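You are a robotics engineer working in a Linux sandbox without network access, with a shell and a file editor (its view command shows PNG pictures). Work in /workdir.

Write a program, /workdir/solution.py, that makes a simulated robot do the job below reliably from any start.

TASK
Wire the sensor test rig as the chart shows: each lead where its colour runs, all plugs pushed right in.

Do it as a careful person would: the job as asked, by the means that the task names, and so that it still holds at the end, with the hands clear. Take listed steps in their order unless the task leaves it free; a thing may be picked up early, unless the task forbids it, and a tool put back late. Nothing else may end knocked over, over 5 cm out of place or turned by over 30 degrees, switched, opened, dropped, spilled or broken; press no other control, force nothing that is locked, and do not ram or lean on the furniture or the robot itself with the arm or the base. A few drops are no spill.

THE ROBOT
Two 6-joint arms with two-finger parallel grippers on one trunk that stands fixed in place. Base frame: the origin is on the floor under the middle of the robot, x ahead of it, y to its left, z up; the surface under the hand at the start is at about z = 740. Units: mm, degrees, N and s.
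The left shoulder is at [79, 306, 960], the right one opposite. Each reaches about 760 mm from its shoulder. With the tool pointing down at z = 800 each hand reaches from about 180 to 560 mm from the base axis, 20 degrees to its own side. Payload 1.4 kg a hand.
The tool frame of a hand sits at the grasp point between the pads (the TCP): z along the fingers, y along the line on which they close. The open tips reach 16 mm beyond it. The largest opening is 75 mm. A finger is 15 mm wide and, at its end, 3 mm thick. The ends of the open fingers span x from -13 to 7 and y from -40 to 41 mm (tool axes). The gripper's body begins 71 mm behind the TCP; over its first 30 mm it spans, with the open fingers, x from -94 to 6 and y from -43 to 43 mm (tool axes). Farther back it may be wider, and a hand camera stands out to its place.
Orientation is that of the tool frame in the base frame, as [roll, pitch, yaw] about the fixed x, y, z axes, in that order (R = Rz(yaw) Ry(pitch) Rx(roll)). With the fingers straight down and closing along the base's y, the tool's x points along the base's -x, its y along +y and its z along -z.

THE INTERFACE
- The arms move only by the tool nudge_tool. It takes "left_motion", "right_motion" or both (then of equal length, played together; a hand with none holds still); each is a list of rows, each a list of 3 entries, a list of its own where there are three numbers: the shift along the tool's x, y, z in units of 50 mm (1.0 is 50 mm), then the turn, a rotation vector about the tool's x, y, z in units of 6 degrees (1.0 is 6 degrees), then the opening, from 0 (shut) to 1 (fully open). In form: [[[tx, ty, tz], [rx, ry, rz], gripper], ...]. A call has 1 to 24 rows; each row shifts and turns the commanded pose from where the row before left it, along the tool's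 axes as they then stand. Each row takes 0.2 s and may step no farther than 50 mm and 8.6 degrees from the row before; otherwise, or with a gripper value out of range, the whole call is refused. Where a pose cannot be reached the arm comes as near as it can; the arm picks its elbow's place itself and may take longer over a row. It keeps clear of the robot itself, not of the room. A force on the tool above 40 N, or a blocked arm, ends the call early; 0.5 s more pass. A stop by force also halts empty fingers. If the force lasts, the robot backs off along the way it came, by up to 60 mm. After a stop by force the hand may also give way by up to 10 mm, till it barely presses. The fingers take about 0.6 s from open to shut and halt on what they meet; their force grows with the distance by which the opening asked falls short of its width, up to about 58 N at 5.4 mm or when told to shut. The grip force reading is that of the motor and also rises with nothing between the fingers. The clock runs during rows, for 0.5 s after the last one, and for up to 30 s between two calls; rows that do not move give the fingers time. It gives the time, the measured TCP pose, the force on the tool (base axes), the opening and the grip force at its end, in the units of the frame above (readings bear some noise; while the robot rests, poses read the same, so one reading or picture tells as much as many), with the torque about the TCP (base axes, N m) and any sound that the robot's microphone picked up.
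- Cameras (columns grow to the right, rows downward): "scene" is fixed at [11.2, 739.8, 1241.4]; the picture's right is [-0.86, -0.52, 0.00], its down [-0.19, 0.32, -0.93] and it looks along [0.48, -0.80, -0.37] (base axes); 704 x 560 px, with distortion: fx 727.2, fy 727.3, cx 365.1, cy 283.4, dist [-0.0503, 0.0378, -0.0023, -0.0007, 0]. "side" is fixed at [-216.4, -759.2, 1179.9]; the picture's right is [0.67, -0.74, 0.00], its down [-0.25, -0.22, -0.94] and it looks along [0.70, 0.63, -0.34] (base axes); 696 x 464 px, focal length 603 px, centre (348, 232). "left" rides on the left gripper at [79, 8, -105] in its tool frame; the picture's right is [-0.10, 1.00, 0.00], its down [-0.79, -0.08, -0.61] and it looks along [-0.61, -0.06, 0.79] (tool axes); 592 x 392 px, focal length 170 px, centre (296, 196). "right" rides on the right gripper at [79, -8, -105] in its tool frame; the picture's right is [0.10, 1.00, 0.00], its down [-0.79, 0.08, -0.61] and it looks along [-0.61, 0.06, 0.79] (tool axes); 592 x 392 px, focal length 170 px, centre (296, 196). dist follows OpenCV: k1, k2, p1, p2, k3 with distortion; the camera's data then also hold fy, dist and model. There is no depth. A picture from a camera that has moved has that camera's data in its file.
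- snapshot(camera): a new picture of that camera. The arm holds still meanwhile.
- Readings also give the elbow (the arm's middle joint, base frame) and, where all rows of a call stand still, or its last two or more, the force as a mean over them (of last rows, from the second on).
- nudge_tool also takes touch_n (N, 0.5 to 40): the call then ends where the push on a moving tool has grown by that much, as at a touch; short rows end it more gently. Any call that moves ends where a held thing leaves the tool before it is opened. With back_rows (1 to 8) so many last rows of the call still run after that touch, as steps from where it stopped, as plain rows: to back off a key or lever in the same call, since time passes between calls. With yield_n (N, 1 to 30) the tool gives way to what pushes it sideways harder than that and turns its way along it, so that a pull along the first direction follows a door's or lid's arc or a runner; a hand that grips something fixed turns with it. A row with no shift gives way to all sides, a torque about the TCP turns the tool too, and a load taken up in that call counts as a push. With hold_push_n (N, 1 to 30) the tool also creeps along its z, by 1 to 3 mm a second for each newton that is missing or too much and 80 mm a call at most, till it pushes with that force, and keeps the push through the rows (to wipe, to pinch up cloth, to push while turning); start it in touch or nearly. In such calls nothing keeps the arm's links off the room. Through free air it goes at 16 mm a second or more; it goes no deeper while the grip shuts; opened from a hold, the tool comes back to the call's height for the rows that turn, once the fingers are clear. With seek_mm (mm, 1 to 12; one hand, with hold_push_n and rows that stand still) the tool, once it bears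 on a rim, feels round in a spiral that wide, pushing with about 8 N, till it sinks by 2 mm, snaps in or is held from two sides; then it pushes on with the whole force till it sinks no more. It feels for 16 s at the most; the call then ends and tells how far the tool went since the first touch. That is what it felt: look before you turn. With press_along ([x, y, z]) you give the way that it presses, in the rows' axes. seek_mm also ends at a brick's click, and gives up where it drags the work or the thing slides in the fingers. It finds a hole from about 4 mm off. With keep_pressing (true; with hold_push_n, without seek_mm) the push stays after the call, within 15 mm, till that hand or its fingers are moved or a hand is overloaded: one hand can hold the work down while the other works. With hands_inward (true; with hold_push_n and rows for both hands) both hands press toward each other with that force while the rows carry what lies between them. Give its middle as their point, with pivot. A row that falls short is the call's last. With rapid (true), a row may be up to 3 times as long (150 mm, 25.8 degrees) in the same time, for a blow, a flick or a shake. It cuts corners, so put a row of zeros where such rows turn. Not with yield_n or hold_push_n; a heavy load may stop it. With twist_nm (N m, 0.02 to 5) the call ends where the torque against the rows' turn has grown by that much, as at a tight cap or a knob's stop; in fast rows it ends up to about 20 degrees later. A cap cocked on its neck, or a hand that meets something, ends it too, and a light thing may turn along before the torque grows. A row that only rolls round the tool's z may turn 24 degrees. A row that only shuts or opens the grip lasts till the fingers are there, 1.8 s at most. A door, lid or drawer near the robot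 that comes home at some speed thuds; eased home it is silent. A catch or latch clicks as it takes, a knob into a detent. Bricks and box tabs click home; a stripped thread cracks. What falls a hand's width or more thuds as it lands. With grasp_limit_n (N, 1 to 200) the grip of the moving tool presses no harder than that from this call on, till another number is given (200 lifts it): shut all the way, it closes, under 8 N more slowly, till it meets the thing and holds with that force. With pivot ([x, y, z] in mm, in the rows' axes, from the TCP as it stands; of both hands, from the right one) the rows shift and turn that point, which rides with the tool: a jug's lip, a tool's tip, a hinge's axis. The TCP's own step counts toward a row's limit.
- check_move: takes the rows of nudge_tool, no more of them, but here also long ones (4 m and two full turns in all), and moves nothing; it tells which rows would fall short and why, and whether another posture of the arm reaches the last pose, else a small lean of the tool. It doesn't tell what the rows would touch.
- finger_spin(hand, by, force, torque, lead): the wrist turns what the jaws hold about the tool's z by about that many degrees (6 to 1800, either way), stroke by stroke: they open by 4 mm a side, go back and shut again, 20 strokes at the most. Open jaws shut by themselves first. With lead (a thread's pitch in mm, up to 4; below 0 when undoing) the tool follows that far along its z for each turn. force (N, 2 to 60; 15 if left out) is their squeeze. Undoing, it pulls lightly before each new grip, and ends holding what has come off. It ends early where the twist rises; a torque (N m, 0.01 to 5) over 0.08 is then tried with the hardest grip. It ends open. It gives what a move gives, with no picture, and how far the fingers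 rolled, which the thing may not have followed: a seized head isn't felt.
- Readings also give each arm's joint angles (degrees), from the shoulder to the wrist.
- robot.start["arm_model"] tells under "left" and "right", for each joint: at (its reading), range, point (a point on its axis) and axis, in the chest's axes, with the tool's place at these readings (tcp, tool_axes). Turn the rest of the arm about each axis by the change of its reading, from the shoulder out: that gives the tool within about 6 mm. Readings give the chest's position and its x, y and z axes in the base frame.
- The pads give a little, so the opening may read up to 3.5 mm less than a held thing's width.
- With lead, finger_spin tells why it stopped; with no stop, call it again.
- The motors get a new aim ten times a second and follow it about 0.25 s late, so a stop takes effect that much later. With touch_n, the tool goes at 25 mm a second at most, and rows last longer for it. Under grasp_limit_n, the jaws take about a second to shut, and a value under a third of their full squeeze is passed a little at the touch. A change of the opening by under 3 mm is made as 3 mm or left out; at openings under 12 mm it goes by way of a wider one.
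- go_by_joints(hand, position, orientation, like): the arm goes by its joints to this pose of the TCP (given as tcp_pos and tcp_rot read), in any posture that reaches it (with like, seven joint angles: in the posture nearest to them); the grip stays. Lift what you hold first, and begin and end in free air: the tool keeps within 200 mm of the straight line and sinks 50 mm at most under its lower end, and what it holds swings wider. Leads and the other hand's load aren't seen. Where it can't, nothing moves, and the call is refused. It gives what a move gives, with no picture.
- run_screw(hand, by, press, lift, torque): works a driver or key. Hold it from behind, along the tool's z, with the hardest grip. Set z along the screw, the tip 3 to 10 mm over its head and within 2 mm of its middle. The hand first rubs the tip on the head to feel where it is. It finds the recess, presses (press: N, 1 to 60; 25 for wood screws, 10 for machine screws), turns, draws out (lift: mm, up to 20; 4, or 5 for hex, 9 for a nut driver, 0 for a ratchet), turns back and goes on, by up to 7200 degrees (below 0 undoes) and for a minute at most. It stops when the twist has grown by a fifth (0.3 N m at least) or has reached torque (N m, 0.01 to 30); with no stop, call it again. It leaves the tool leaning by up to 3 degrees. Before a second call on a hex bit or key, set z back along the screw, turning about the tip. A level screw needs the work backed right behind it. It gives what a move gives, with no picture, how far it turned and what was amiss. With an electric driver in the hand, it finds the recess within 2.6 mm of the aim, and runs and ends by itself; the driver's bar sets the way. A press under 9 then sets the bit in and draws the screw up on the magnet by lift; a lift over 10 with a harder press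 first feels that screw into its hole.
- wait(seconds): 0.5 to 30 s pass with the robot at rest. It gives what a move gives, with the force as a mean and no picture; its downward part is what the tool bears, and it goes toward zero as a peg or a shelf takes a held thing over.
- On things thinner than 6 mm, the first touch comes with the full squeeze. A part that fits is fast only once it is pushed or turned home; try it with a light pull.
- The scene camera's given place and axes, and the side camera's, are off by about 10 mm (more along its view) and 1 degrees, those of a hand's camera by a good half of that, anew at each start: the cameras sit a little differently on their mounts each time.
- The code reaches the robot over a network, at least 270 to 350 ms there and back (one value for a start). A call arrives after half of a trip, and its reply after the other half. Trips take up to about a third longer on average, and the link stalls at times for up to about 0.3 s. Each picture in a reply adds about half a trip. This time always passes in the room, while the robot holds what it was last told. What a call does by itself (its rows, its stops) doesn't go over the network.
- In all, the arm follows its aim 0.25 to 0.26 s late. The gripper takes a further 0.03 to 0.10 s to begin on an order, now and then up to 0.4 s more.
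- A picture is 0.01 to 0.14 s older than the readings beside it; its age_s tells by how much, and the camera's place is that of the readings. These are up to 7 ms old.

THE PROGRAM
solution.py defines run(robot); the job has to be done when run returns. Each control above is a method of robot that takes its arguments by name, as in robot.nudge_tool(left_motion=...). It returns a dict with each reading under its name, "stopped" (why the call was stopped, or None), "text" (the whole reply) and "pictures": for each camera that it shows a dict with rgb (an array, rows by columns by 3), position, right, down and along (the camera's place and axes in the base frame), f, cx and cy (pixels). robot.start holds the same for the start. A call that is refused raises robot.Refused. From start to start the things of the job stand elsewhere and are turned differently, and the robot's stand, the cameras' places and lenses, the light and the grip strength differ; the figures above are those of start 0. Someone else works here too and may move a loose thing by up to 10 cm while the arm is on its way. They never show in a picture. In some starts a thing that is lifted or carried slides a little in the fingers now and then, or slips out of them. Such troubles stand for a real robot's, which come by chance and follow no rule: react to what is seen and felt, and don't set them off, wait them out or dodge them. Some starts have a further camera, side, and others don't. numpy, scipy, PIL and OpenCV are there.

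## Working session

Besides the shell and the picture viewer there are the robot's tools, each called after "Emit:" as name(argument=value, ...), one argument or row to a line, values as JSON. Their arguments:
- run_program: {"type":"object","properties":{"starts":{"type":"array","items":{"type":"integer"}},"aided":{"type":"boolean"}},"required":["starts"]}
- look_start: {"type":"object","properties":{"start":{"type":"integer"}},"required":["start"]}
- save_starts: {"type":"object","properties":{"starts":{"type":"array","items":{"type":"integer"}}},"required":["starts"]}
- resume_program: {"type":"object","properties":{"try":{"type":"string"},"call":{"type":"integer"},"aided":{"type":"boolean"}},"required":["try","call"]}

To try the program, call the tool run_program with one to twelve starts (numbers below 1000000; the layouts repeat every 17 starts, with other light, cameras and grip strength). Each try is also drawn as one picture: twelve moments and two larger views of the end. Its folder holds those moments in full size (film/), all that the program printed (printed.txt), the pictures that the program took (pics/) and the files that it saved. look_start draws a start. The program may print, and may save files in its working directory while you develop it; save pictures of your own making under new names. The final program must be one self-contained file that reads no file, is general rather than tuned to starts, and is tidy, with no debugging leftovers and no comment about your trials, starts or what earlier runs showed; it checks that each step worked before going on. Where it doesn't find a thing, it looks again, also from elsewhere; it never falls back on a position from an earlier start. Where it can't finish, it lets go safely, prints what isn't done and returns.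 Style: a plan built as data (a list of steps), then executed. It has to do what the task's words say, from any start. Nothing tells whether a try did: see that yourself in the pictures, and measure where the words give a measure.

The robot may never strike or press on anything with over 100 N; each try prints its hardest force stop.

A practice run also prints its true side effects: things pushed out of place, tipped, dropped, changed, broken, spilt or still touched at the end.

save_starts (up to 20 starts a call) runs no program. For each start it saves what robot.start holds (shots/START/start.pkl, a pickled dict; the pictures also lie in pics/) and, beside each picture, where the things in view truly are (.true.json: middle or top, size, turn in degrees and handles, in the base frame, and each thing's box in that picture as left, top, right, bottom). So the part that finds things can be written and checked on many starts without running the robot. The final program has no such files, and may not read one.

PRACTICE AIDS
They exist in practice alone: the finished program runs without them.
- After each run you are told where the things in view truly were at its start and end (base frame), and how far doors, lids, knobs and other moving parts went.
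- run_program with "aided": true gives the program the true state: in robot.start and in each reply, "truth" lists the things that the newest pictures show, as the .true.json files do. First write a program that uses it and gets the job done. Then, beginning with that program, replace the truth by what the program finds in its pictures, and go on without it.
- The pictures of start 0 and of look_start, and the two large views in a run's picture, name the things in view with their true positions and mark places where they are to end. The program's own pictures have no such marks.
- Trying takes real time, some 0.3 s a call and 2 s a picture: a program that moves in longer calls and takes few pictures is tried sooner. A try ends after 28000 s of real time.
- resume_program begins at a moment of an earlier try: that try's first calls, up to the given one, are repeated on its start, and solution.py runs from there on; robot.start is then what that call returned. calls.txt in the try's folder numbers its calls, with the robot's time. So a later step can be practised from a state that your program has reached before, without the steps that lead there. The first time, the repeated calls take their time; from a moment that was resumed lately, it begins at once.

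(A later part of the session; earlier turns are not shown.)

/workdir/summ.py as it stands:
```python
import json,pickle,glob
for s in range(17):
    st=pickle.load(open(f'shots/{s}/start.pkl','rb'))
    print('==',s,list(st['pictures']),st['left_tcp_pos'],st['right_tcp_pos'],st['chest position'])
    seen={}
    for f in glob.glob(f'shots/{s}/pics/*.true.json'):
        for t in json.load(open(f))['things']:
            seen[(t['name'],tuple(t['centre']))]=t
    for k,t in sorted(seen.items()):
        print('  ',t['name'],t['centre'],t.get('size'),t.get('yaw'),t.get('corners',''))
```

View /workdir/pics/m_scene_0.png

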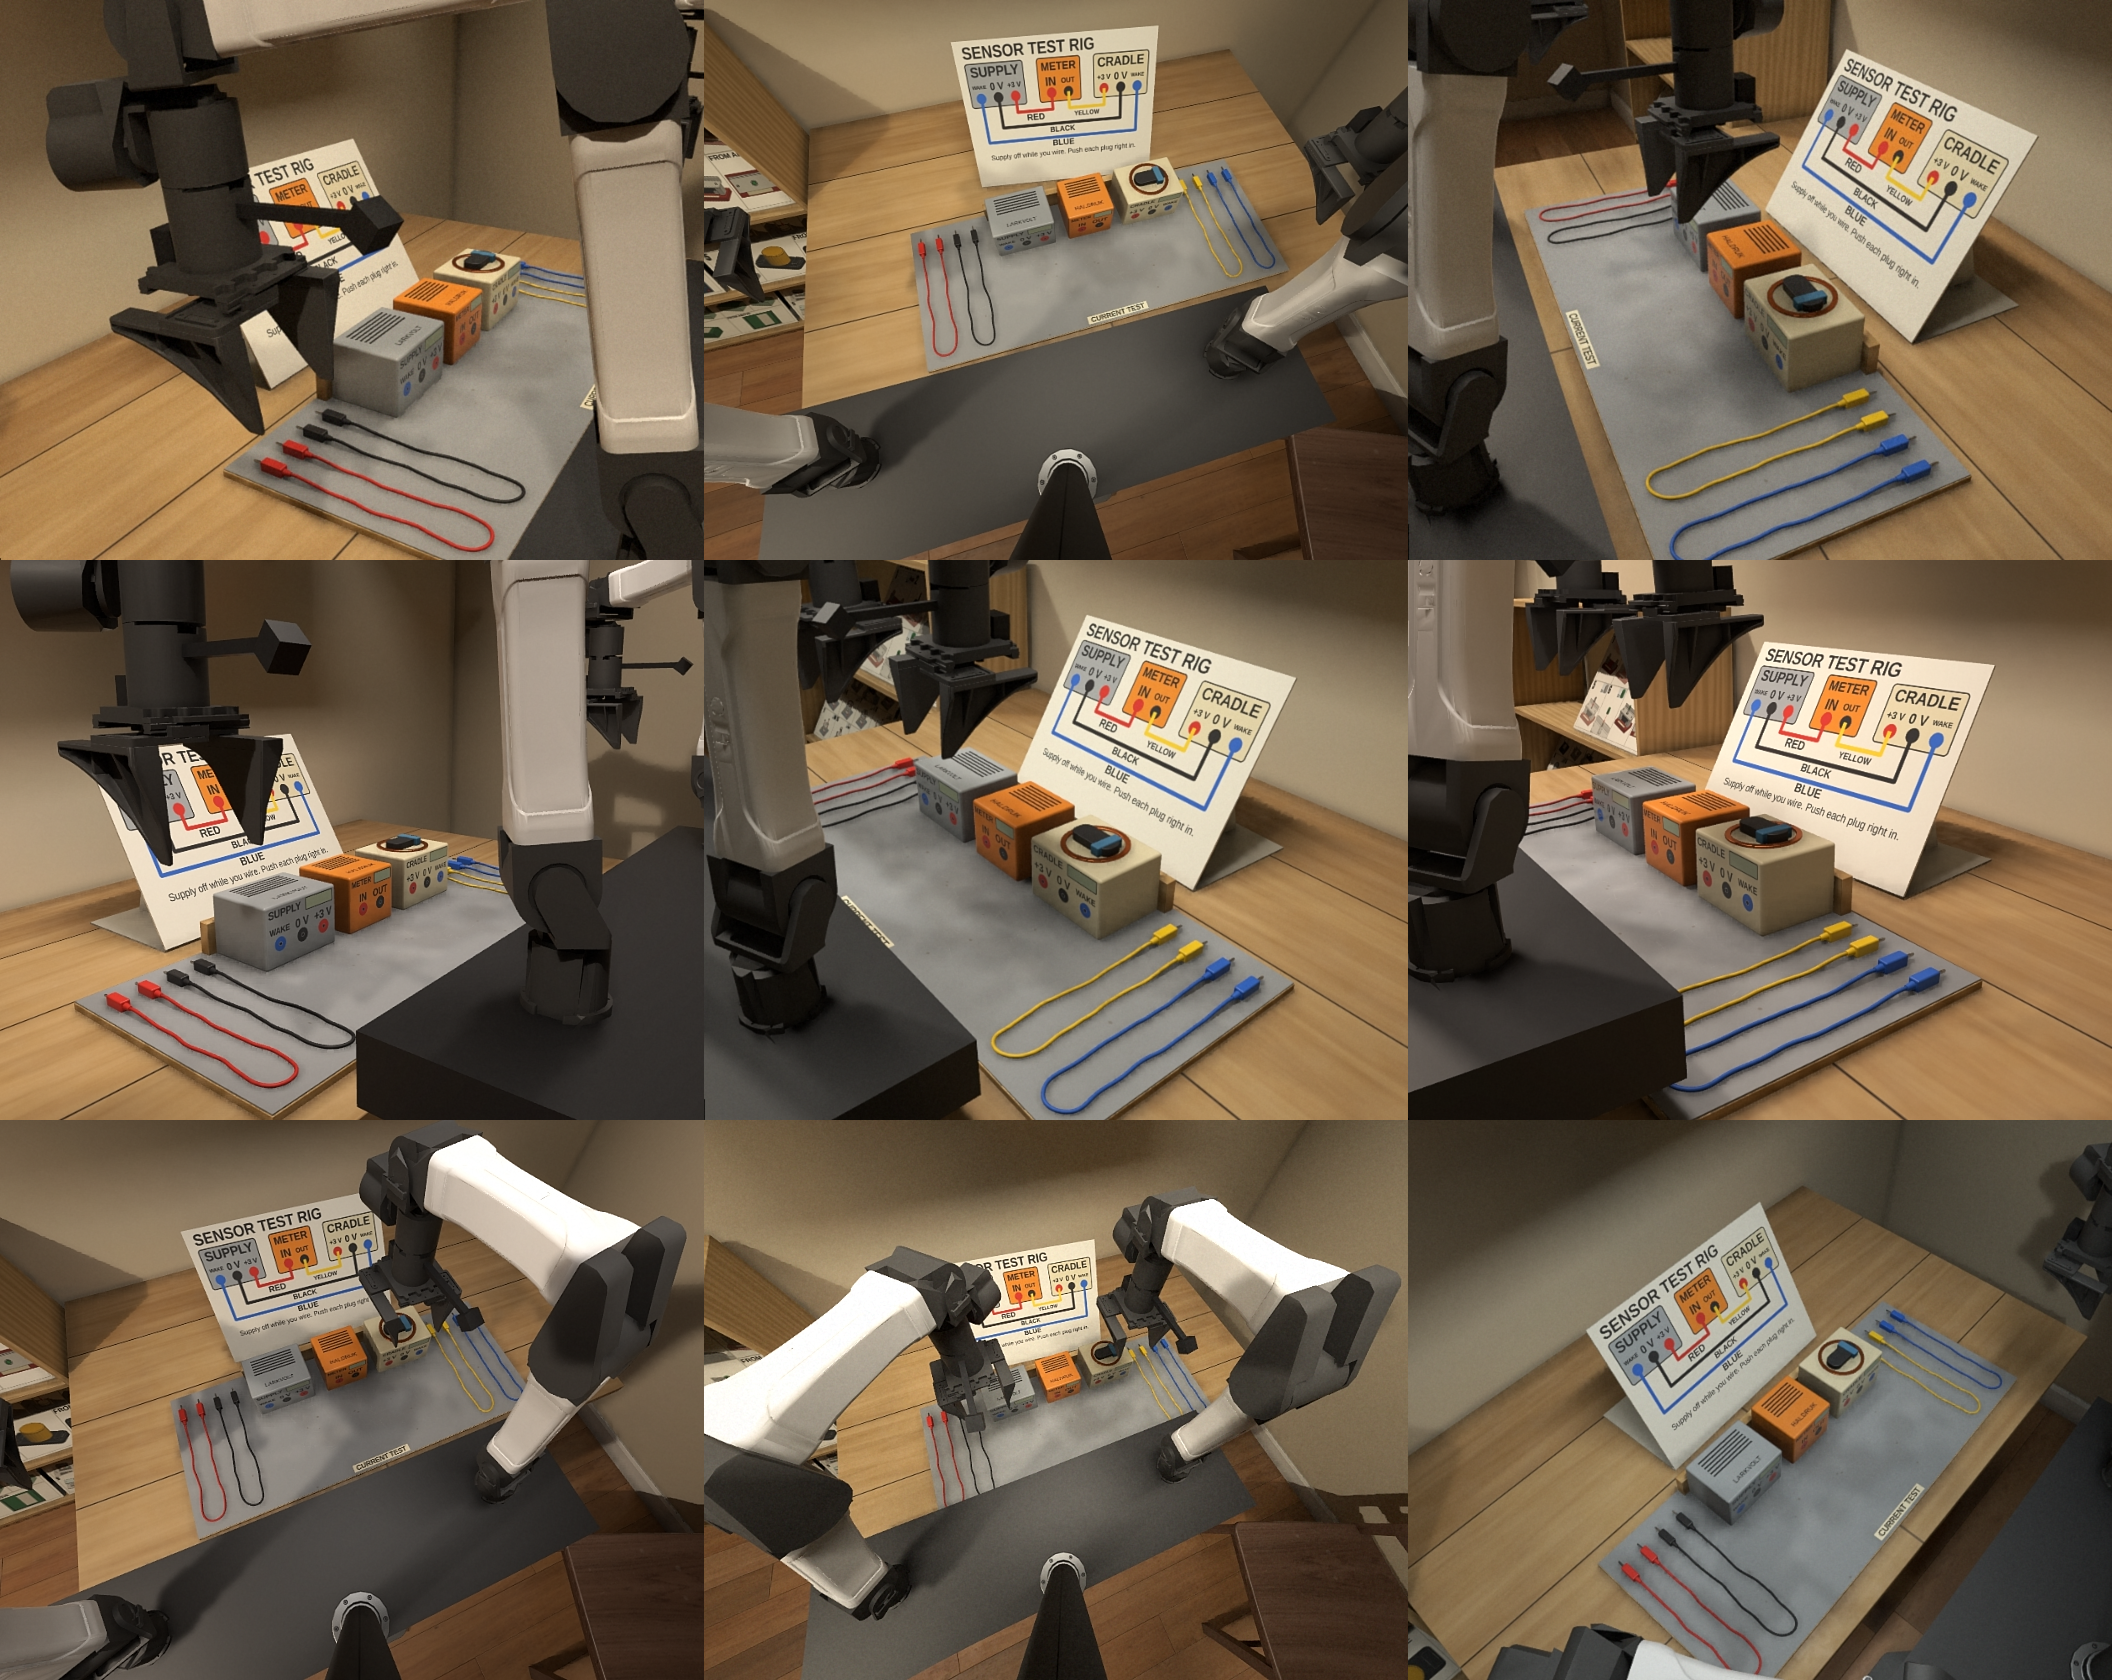

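View /workdir/pics/m_left_0.png

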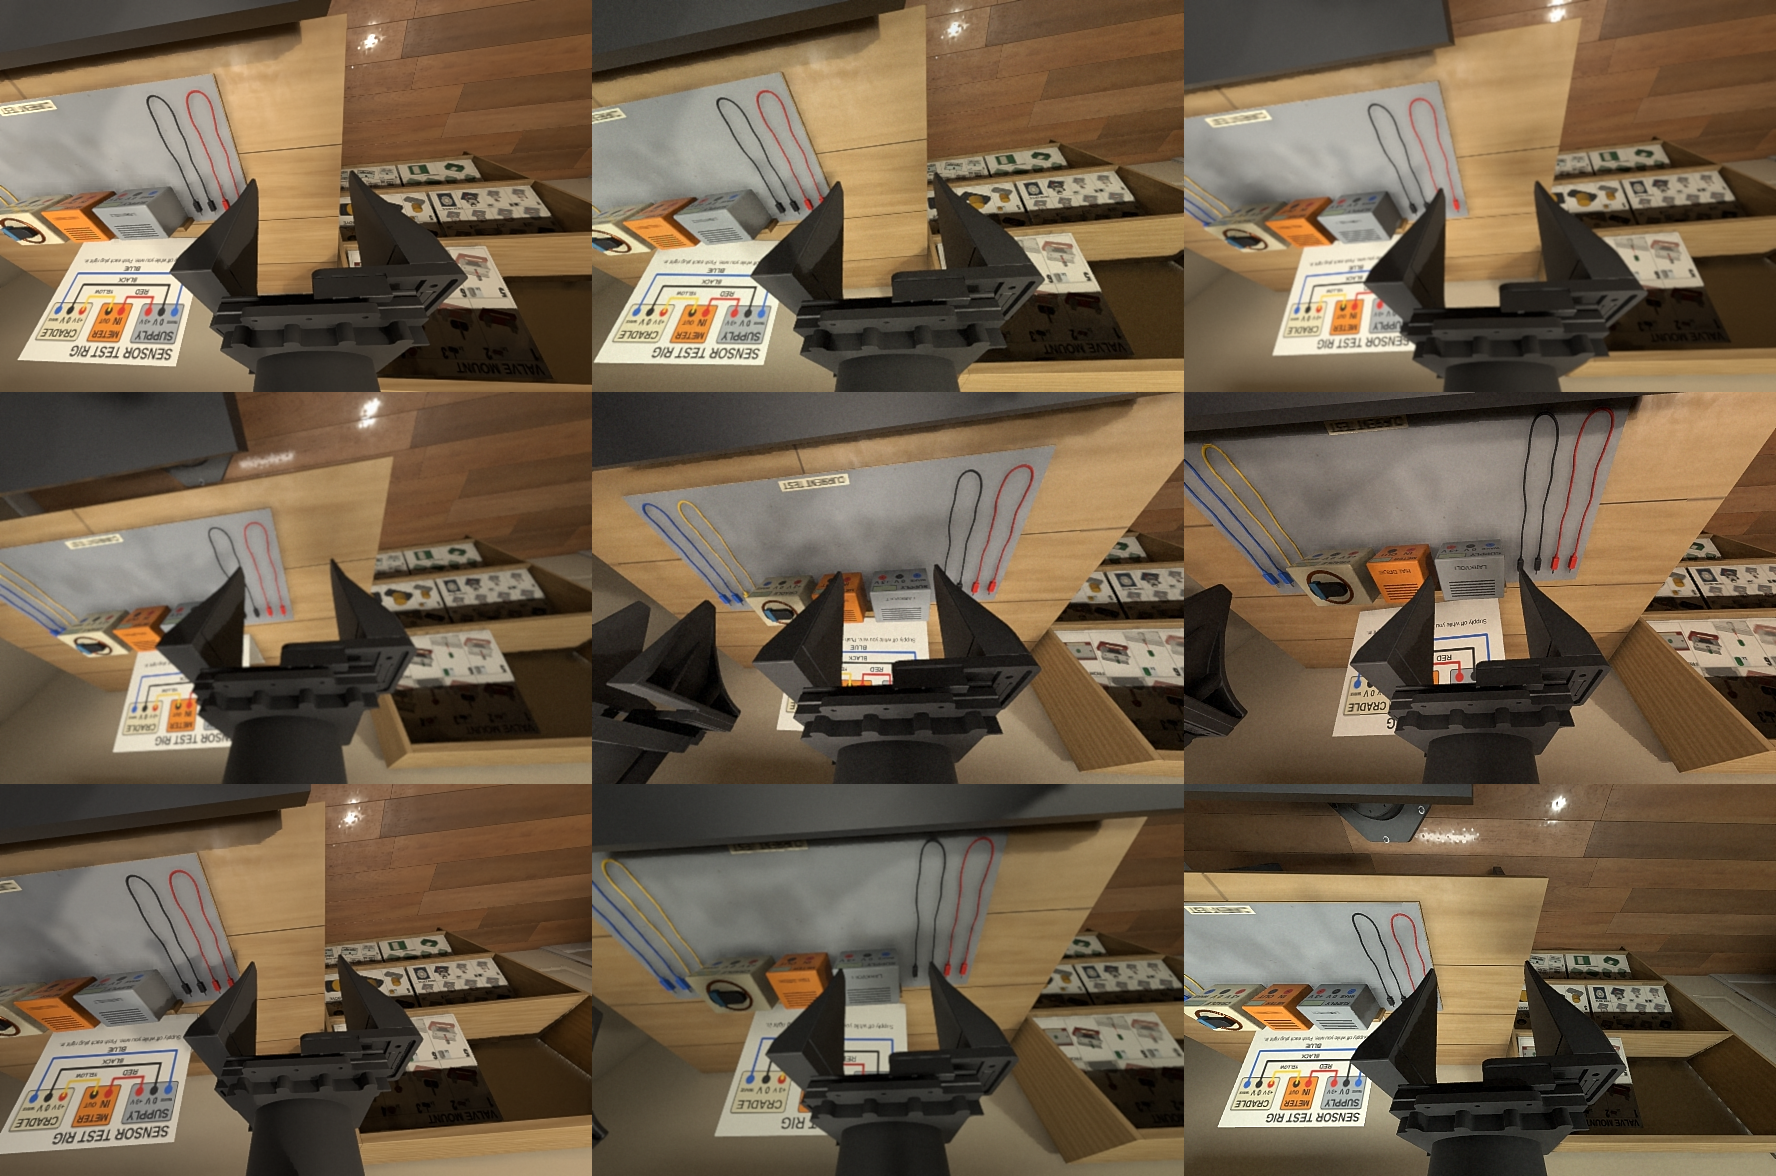

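```bash
cd /workdir; python3 summ.py | grep -E "==|red test plug|blue test plug" | awk '/==/{print; n=0; next} {printf "%s %s %s %s yaw %s |", $1,$4,$5,$6,$NF; n++; if(n==4) print ""}'
```

```text
== 0 ['scene', 'right', 'left', 'side'] [299.3, 397.3, 1001.3] [204.8, -513.9, 1003.4] [0.0, -0.1, 960.0]
blue [477.0, -535.0, 757.0] yaw 90.0 |blue [477.0, -495.0, 757.0] yaw 90.0 |red [477.0, 175.0, 757.0] yaw 90.0 |red [477.0, 215.0, 757.0] yaw 90.0 |
== 1 ['scene', 'right', 'left', 'side'] [300.9, 397.3, 1003.5] [204.4, -514.2, 1004.0] [0.2, 0.1, 960.1]
blue [485.0, -550.0, 757.0] yaw 91.0 |blue [485.0, -510.0, 757.0] yaw 91.0 |red [475.0, 160.0, 757.0] yaw 91.0 |red [475.0, 200.0, 757.0] yaw 91.0 |
== 2 ['scene', 'right', 'left', 'side'] [267.4, 461.8, 1002.6] [303.0, -138.8, 1004.4] [-0.1, 0.0, 960.0]
blue [478.0, -385.0, 757.0] yaw 90.0 |blue [478.0, -345.0, 757.0] yaw 90.0 |red [477.0, 325.0, 757.0] yaw 90.0 |red [477.0, 365.0, 757.0] yaw 90.0 |
== 3 ['scene', 'right', 'left', 'side'] [252.3, 479.1, 1002.8] [272.6, -447.6, 1000.7] [-0.1, -0.1, 960.0]
blue [528.0, -335.0, 757.0] yaw 90.0 |blue [528.0, -295.0, 757.0] yaw 90.0 |red [527.0, 375.0, 757.0] yaw 90.0 |red [527.0, 415.0, 757.0] yaw 90.0 |
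== 4 ['scene', 'right', 'left', 'side'] [265.4, 57.7, 1005.3] [285.6, -171.6, 1003.9] [0.1, -0.1, 959.8]
blue [479.0, -468.0, 757.0] yaw 90.0 |blue [479.0, -428.0, 757.0] yaw 90.0 |red [478.0, 242.0, 757.0] yaw 90.0 |red [478.0, 282.0, 757.0] yaw 90.0 |
== 5 ['scene', 'right', 'left', 'side'] [301.3, 140.4, 1005.0] [304.2, -135.2, 1003.8] [-0.0, 0.1, 960.0]
blue [432.0, -357.0, 757.0] yaw 91.0 |blue [433.0, -397.0, 757.0] yaw 91.0 |red [420.0, 353.0, 757.0] yaw 91.0 |red [421.0, 313.0, 757.0] yaw 91.0 |
== 6 ['scene', 'right', 'left', 'side'] [300.3, 398.8, 1001.2] [310.7, -242.9, 1024.9] [-0.1, 0.1, 960.3]
blue [477.0, -528.0, 757.0] yaw 90.0 |blue [477.0, -488.0, 757.0] yaw 90.0 |red [473.0, 182.0, 757.0] yaw 90.0 |red [473.0, 222.0, 757.0] yaw 90.0 |
== 7 ['scene', 'right', 'left', 'side'] [271.5, 18.3, 1006.5] [297.9, -298.6, 1004.3] [-0.1, 0.0, 960.0]
blue [428.0, -535.0, 757.0] yaw 90.0 |blue [428.0, -495.0, 757.0] yaw 90.0 |red [427.0, 175.0, 757.0] yaw 90.0 |red [427.0, 215.0, 757.0] yaw 90.0 |
== 8 ['scene', 'right', 'left', 'side'] [277.2, 441.5, 1001.6] [246.4, -481.7, 1003.8] [0.0, -0.1, 959.9]
blue [582.0, -447.0, 757.0] yaw 91.0 |blue [582.0, -407.0, 757.0] yaw 91.0 |red [570.0, 263.0, 757.0] yaw 91.0 |red [570.0, 303.0, 757.0] yaw 91.0 |
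== 9 ['scene', 'right', 'left', 'side'] [265.7, 68.5, 1004.5] [324.6, -224.2, 1004.4] [0.0, 0.1, 959.9]
blue [427.0, -485.0, 757.0] yaw 90.0 |blue [427.0, -445.0, 757.0] yaw 90.0 |red [427.0, 225.0, 757.0] yaw 90.0 |red [427.0, 265.0, 757.0] yaw 90.0 |
== 10 ['scene', 'right', 'left', 'side'] [270.7, 22.8, 1006.5] [207.8, -517.7, 1003.2] [-0.1, 0.1, 959.9]
blue [478.0, -535.0, 757.0] yaw 90.0 |blue [478.0, -495.0, 757.0] yaw 90.0 |red [477.0, 175.0, 757.0] yaw 90.0 |red [477.0, 215.0, 757.0] yaw 90.0 |
== 11 ['scene', 'right', 'left', 'side'] [261.4, 77.9, 1005.4] [305.9, -146.9, 1008.6] [-0.0, -0.0, 960.0]
blue [474.0, -422.0, 757.0] yaw 89.0 |blue [475.0, -382.0, 757.0] yaw 89.0 |red [481.0, 288.0, 757.0] yaw 89.0 |red [481.0, 328.0, 757.0] yaw 89.0 |
== 12 ['scene', 'right', 'left', 'side'] [266.4, 462.0, 1003.4] [263.2, -467.2, 1001.7] [-0.1, -0.1, 960.1]
blue [477.0, -376.0, 757.0] yaw 90.0 |blue [477.0, -336.0, 757.0] yaw 90.0 |red [472.0, 334.0, 757.0] yaw 90.0 |red [472.0, 374.0, 757.0] yaw 90.0 |
== 13 ['scene', 'right', 'left', 'side'] [269.5, 31.6, 1007.1] [314.8, -237.7, 1004.2] [0.1, 0.0, 960.0]
blue [430.0, -499.0, 757.0] yaw 90.0 |blue [430.0, -459.0, 757.0] yaw 90.0 |red [425.0, 211.0, 757.0] yaw 90.0 |red [425.0, 251.0, 757.0] yaw 90.0 |
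== 14 ['scene', 'right', 'left', 'side'] [271.7, 37.2, 1005.6] [327.5, -277.6, 1005.0] [-0.0, 0.1, 960.0]
blue [482.0, -529.0, 757.0] yaw 90.0 |blue [482.0, -488.0, 757.0] yaw 90.0 |red [482.0, 181.0, 757.0] yaw 90.0 |red [482.0, 222.0, 757.0] yaw 90.0 |
== 15 ['scene', 'right', 'left', 'side'] [280.6, 438.2, 1001.3] [295.4, -155.5, 1004.6] [0.1, -0.0, 960.2]
blue [485.0, -447.0, 757.0] yaw 91.0 |blue [485.0, -407.0, 757.0] yaw 91.0 |red [474.0, 303.0, 757.0] yaw 91.0 |red [475.0, 263.0, 757.0] yaw 91.0 |
== 16 ['scene', 'right', 'left', 'side'] [276.7, 439.4, 1002.8] [306.2, -143.5, 1009.2] [-0.0, 0.1, 959.9]
blue [528.0, -435.0, 757.0] yaw 90.0 |blue [528.0, -395.0, 757.0] yaw 90.0 |red [527.0, 275.0, 757.0] yaw 90.0 |red [527.0, 315.0, 757.0] yaw 90.0 |
```

View /workdir/pics/m_scene_1.png

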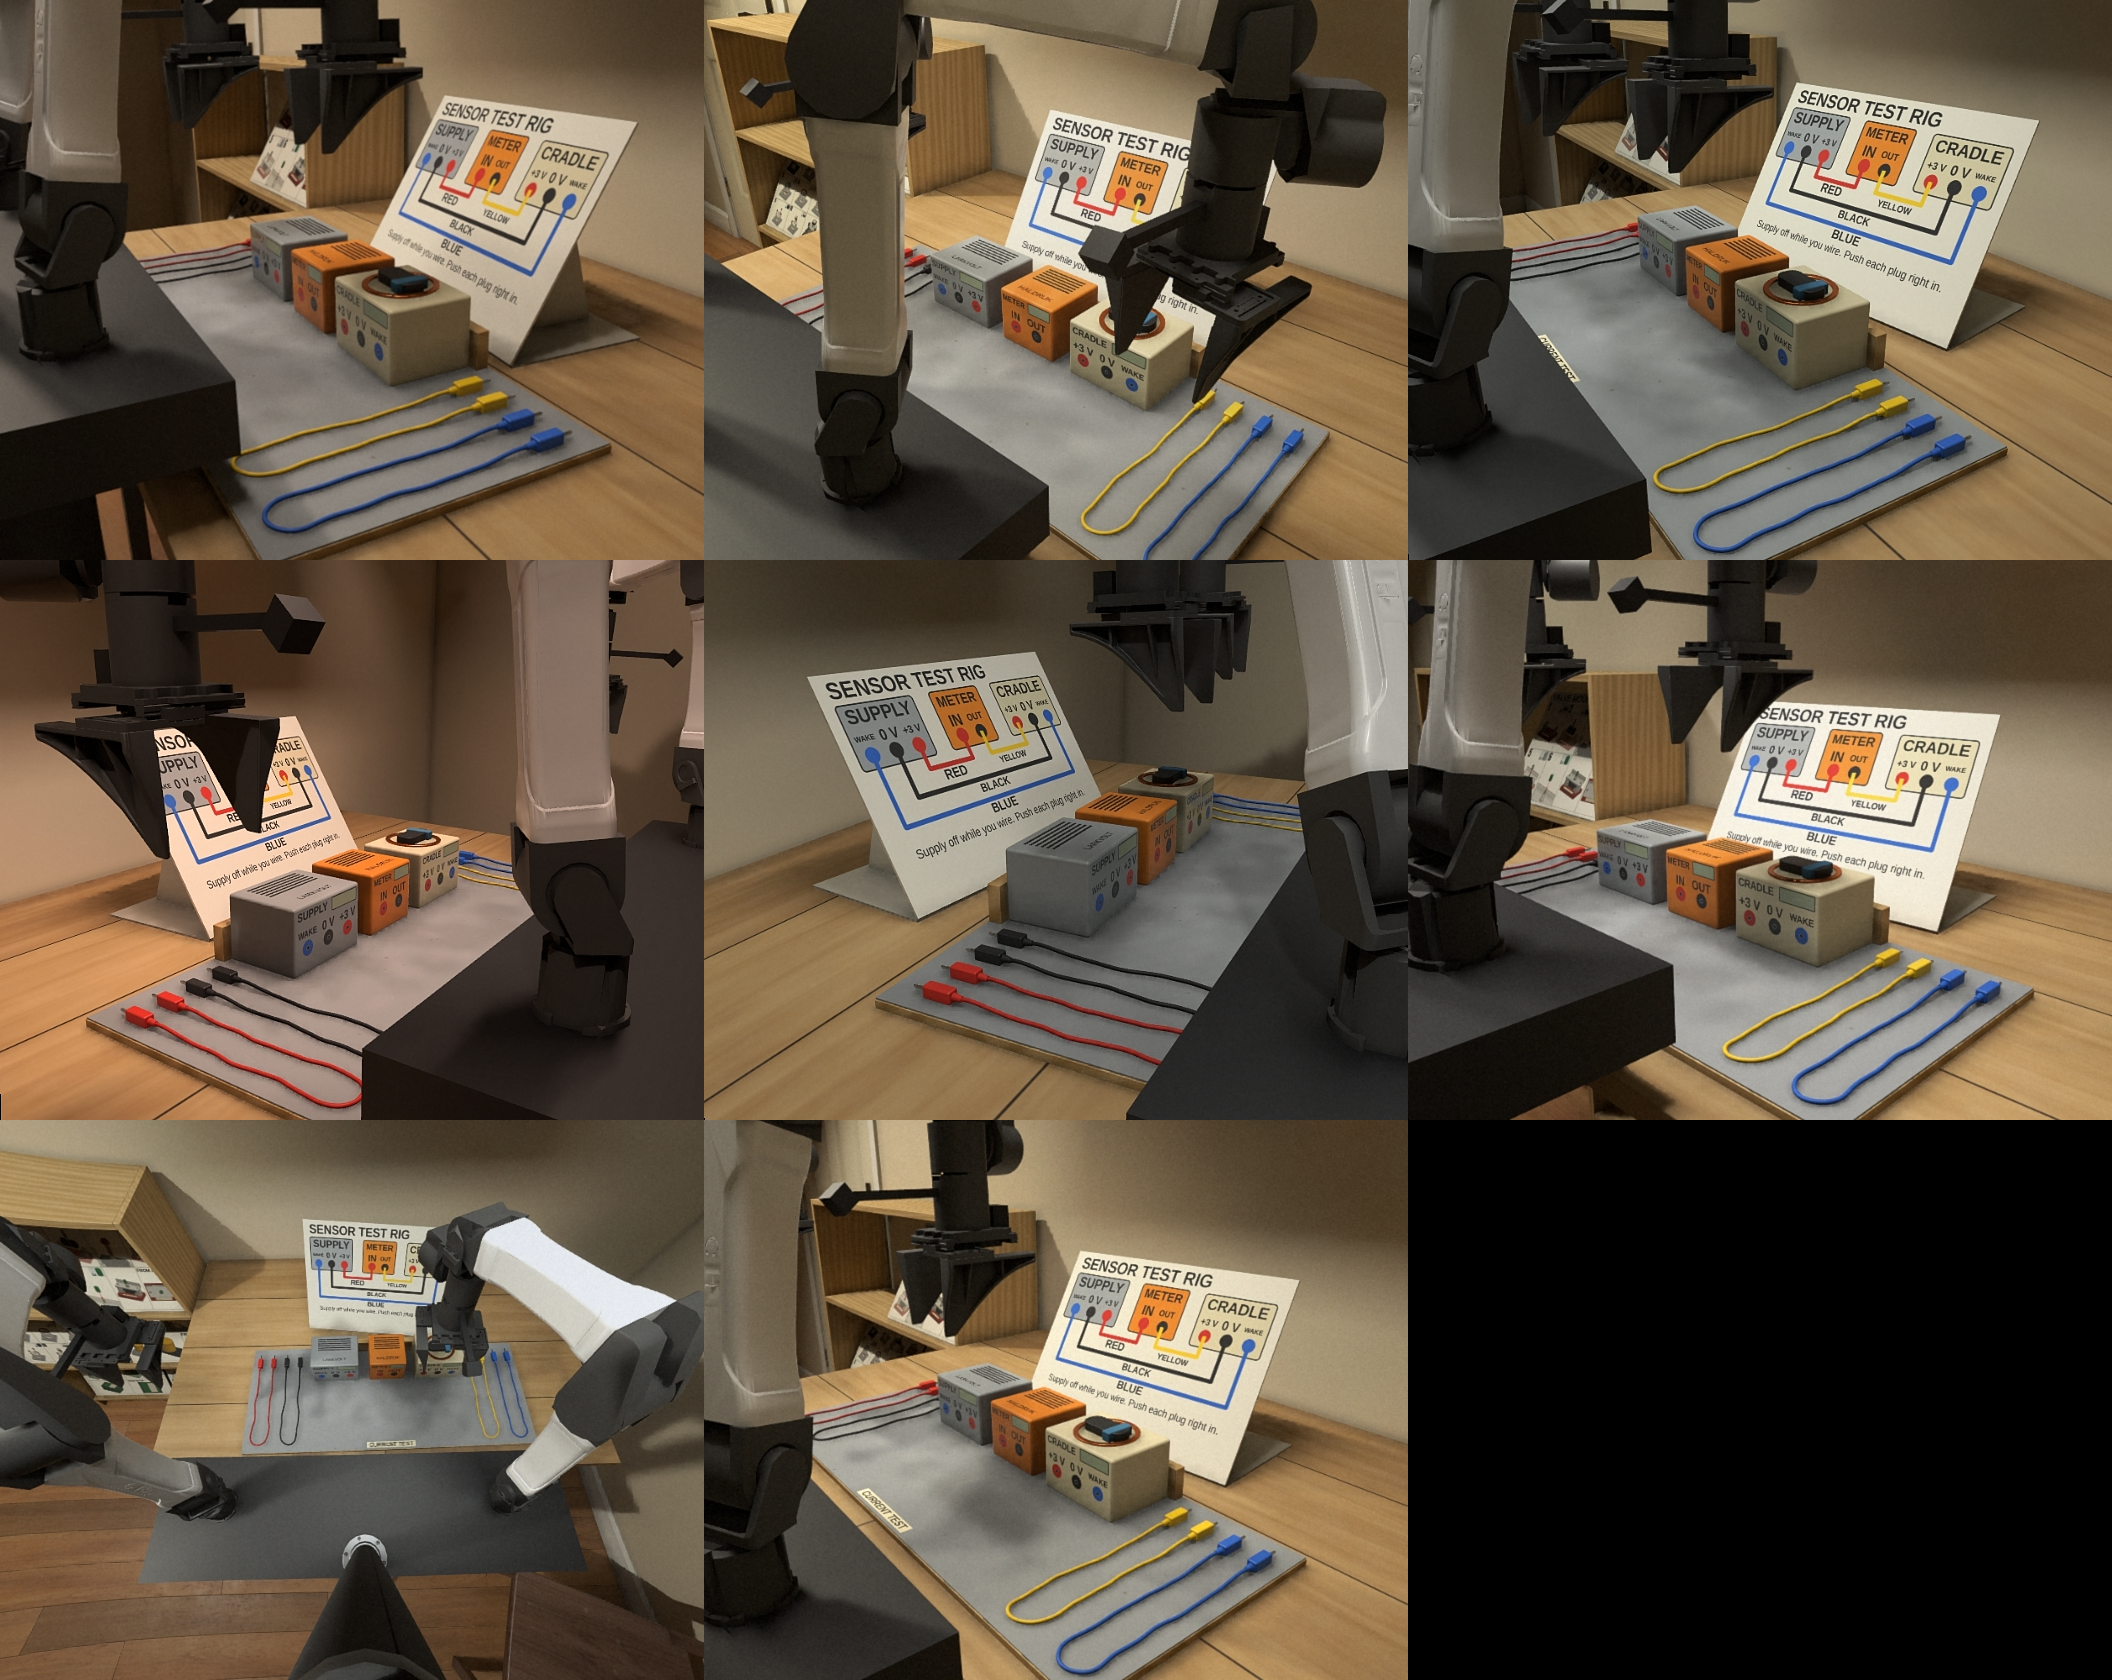

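```bash
cd /workdir; python3 - <<'E'
from PIL import Image
a=Image.open('shots/3/pics/000_scene.png').crop((60,270,520,560)).resize((1380,870),Image.LANCZOS)
b=Image.open('shots/4/pics/000_scene.png').crop((170,170,630,460)).resize((1380,870),Image.LANCZOS)
M=Image.new('RGB',(1380,1740)); M.paste(a,(0,0)); M.paste(b,(0,870)); M.save('pics/z.png')
E
python3 - <<'E'
import json,pickle,glob
for s in range(17):
    st=pickle.load(open(f'/workdir/shots/{s}/start.pkl','rb'))
    for c in ['scene','side','left','right']:
        p=st['pictures'][c]
        print(s,c,p['position'],p['f'],p['cx'],p['cy'],p.get('dist'),p.get('model'),p['rgb'].shape)
E
```

```text
0 scene [  11.2  739.8 1241.4] 727.2 365.1 283.4 [-0.0503  0.0378 -0.0023 -0.0007  0.    ] radial (560, 704, 3)
0 side [-216.4 -759.2 1179.9] 603.0 348.0 232.0 None None (464, 696, 3)
0 left [ 220.7  403.7 1107.1] 169.8 296.0 196.0 None None (392, 592, 3)
0 right [ 125.3 -519.4 1108.2] 169.8 296.0 196.0 None None (392, 592, 3)
1 scene [  15.3  -16.6 1467.6] 354.3 365.1 283.4 [-0.0503  0.0378 -0.0023 -0.0007  0.    ] radial (560, 704, 3)
1 side [  14.4 -935.5 1131.1] 637.4 348.0 232.0 None None (464, 696, 3)
1 left [ 222.5  402.3 1108.8] 169.8 296.0 196.0 None None (392, 592, 3)
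1 right [ 124.2 -520.6 1108.7] 169.8 296.0 196.0 None None (392, 592, 3)
2 scene [ 134.9 -756.2 1311.4] 688.8 365.1 283.4 [-0.0503  0.0378 -0.0023 -0.0007  0.    ] radial (560, 704, 3)
2 side [ 468.8 -177.9 1831.8] 434.1 348.0 232.0 None None (464, 696, 3)
2 left [ 187.2  468.6 1106.9] 169.8 296.0 196.0 None None (392, 592, 3)
2 right [ 224.7 -147.4 1109. ] 169.8 296.0 196.0 None None (392, 592, 3)
3 scene [-110.5  759.1 1095.4] 668.7 365.1 283.4 [-0.0503  0.0378 -0.0023 -0.0007  0.    ] radial (560, 704, 3)
3 side [ -25.7 -785.  1095.2] 637.4 348.0 232.0 None None (464, 696, 3)
3 left [ 171.9  483.5 1107. ] 169.8 296.0 196.0 None None (392, 592, 3)
3 right [ 192.4 -452.8 1105.7] 169.8 296.0 196.0 None None (392, 592, 3)
4 scene [ -27.1 -779.  1268.9] 708.7 365.1 283.4 [-0.0503  0.0378 -0.0023 -0.0007  0.    ] radial (560, 704, 3)
4 side [ 478.4 -282.9 1796. ] 409.5 348.0 232.0 None None (464, 696, 3)
4 left [ 186.2   66.  1110. ] 169.8 296.0 196.0 None None (392, 592, 3)
4 right [ 205.7 -180.2 1108.7] 169.8 296.0 196.0 None None (392, 592, 3)
5 scene [ -28.7 -786.7 1107.2] 727.2 365.1 283.4 [-0.0503  0.0378 -0.0023 -0.0007  0.    ] radial (560, 704, 3)
5 side [-573.4  840.9 1957.5] 637.4 348.0 232.0 None None (464, 696, 3)
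5 left [ 222.2  148.8 1109.7] 169.8 296.0 196.0 None None (392, 592, 3)
5 right [ 224.3 -144.3 1108.9] 169.8 296.0 196.0 None None (392, 592, 3)
6 scene [  18.4  -25.2 1471.9] 350.7 365.1 283.4 [-0.0503  0.0378 -0.0023 -0.0007  0.    ] radial (560, 704, 3)
6 side [  37.3 -809.4 1430.1] 637.4 348.0 232.0 None None (464, 696, 3)
6 left [ 222.5  403.9 1106.2] 169.8 296.0 196.0 None None (392, 592, 3)
6 right [ 230.3 -251.7 1129.4] 169.8 296.0 196.0 None None (392, 592, 3)
7 scene [  15.7  -23.9 1469.6] 271.7 365.1 283.4 [-0.0503  0.0378 -0.0023 -0.0007  0.    ] radial (560, 704, 3)
7 side [  50.7 -723.3 1545. ] 637.4 348.0 232.0 None None (464, 696, 3)
7 left [ 193.4   27.4 1110.9] 169.8 296.0 196.0 None None (392, 592, 3)
7 right [ 218.9 -309.3 1109.3] 169.8 296.0 196.0 None None (392, 592, 3)
8 scene [ 144.8  432.8 1718.7] 631.6 365.1 283.4 [-0.0503  0.0378 -0.0023 -0.0007  0.    ] radial (560, 704, 3)
8 side [ 186.4 -204.1 1835.8] 548.2 348.0 232.0 None None (464, 696, 3)
8 left [ 199.1  447.6 1106.3] 169.8 296.0 196.0 None None (392, 592, 3)
8 right [ 166.2 -488.9 1107.9] 169.8 296.0 196.0 None None (392, 592, 3)
9 scene [  19.9 -906.4 1091.2] 727.2 365.1 283.4 [-0.0503  0.0378 -0.0023 -0.0007  0.    ] radial (560, 704, 3)
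9 side [  18.6  686.2 1091.2] 637.4 348.0 232.0 None None (464, 696, 3)
9 left [ 186.7   77.  1108.4] 169.8 296.0 196.0 None None (392, 592, 3)
9 right [ 245.1 -234.1 1109.1] 169.8 296.0 196.0 None None (392, 592, 3)
10 scene [-166.6 -746.4 1303.2] 669.9 365.1 283.4 [-0.0503  0.0378 -0.0023 -0.0007  0.    ] radial (560, 704, 3)
10 side [  72.7 -333.6 1751.4] 632.0 348.0 232.0 None None (464, 696, 3)
10 left [ 192.3   31.9 1111. ] 169.8 296.0 196.0 None None (392, 592, 3)
10 right [ 128.8 -524.5 1108.5] 169.8 296.0 196.0 None None (392, 592, 3)
11 scene [  16.9 -809.4 1167.6] 725.8 365.1 283.4 [-0.0503  0.0378 -0.0023 -0.0007  0.    ] radial (560, 704, 3)
11 side [ 393.   399.2 2083.2] 591.3 348.0 232.0 None None (464, 696, 3)
11 left [ 180.8   87.4 1109.5] 169.8 296.0 196.0 None None (392, 592, 3)
11 right [ 223.7 -155.2 1110.7] 169.8 296.0 196.0 None None (392, 592, 3)
12 scene [ -68.3  772.  1103.9] 701.0 365.1 283.4 [-0.0503  0.0378 -0.0023 -0.0007  0.    ] radial (560, 704, 3)
12 side [ -10.6   82.8 2151.5] 637.4 348.0 232.0 None None (464, 696, 3)
12 left [ 186.1  468.9 1107.8] 169.8 296.0 196.0 None None (392, 592, 3)
12 right [ 184.3 -473.  1106.1] 169.8 296.0 196.0 None None (392, 592, 3)
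13 scene [  44.6  696.3 1087.3] 727.2 365.1 283.4 [-0.0503  0.0378 -0.0023 -0.0007  0.    ] radial (560, 704, 3)
13 side [   2.2 -909.2 1087.3] 637.4 348.0 232.0 None None (464, 696, 3)
13 left [ 189.    41.3 1111.7] 169.8 296.0 196.0 None None (392, 592, 3)
13 right [ 235.4 -245.4 1108.6] 169.8 296.0 196.0 None None (392, 592, 3)
14 scene [-138.2 -817.3 1070.6] 727.2 365.1 283.4 [-0.0503  0.0378 -0.0023 -0.0007  0.    ] radial (560, 704, 3)
14 side [  38.1  559.5 1278.9] 637.4 348.0 232.0 None None (464, 696, 3)
14 left [ 192.5   45.2 1109.2] 169.8 296.0 196.0 None None (392, 592, 3)
14 right [ 247.3 -287.5 1109.2] 169.8 296.0 196.0 None None (392, 592, 3)
15 scene [  20.8   -1.5 1470.2] 284.6 365.1 283.4 [-0.0503  0.0378 -0.0023 -0.0007  0.    ] radial (560, 704, 3)
15 side [ 114.4 -849.2 1211.4] 594.3 348.0 232.0 None None (464, 696, 3)
15 left [ 201.4  445.1 1105.7] 169.8 296.0 196.0 None None (392, 592, 3)
15 right [ 216.4 -165.6 1108.5] 169.8 296.0 196.0 None None (392, 592, 3)
16 scene [ -16.6 -765.5 1167.1] 650.6 365.1 283.4 [-0.0503  0.0378 -0.0023 -0.0007  0.    ] radial (560, 704, 3)
16 side [ -70.   726.  1167.7] 637.4 348.0 232.0 None None (464, 696, 3)
16 left [ 198.9  447.  1107.6] 169.8 296.0 196.0 None None (392, 592, 3)
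16 right [ 226.4 -153.1 1110.1] 169.8 296.0 196.0 None None (392, 592, 3)
```

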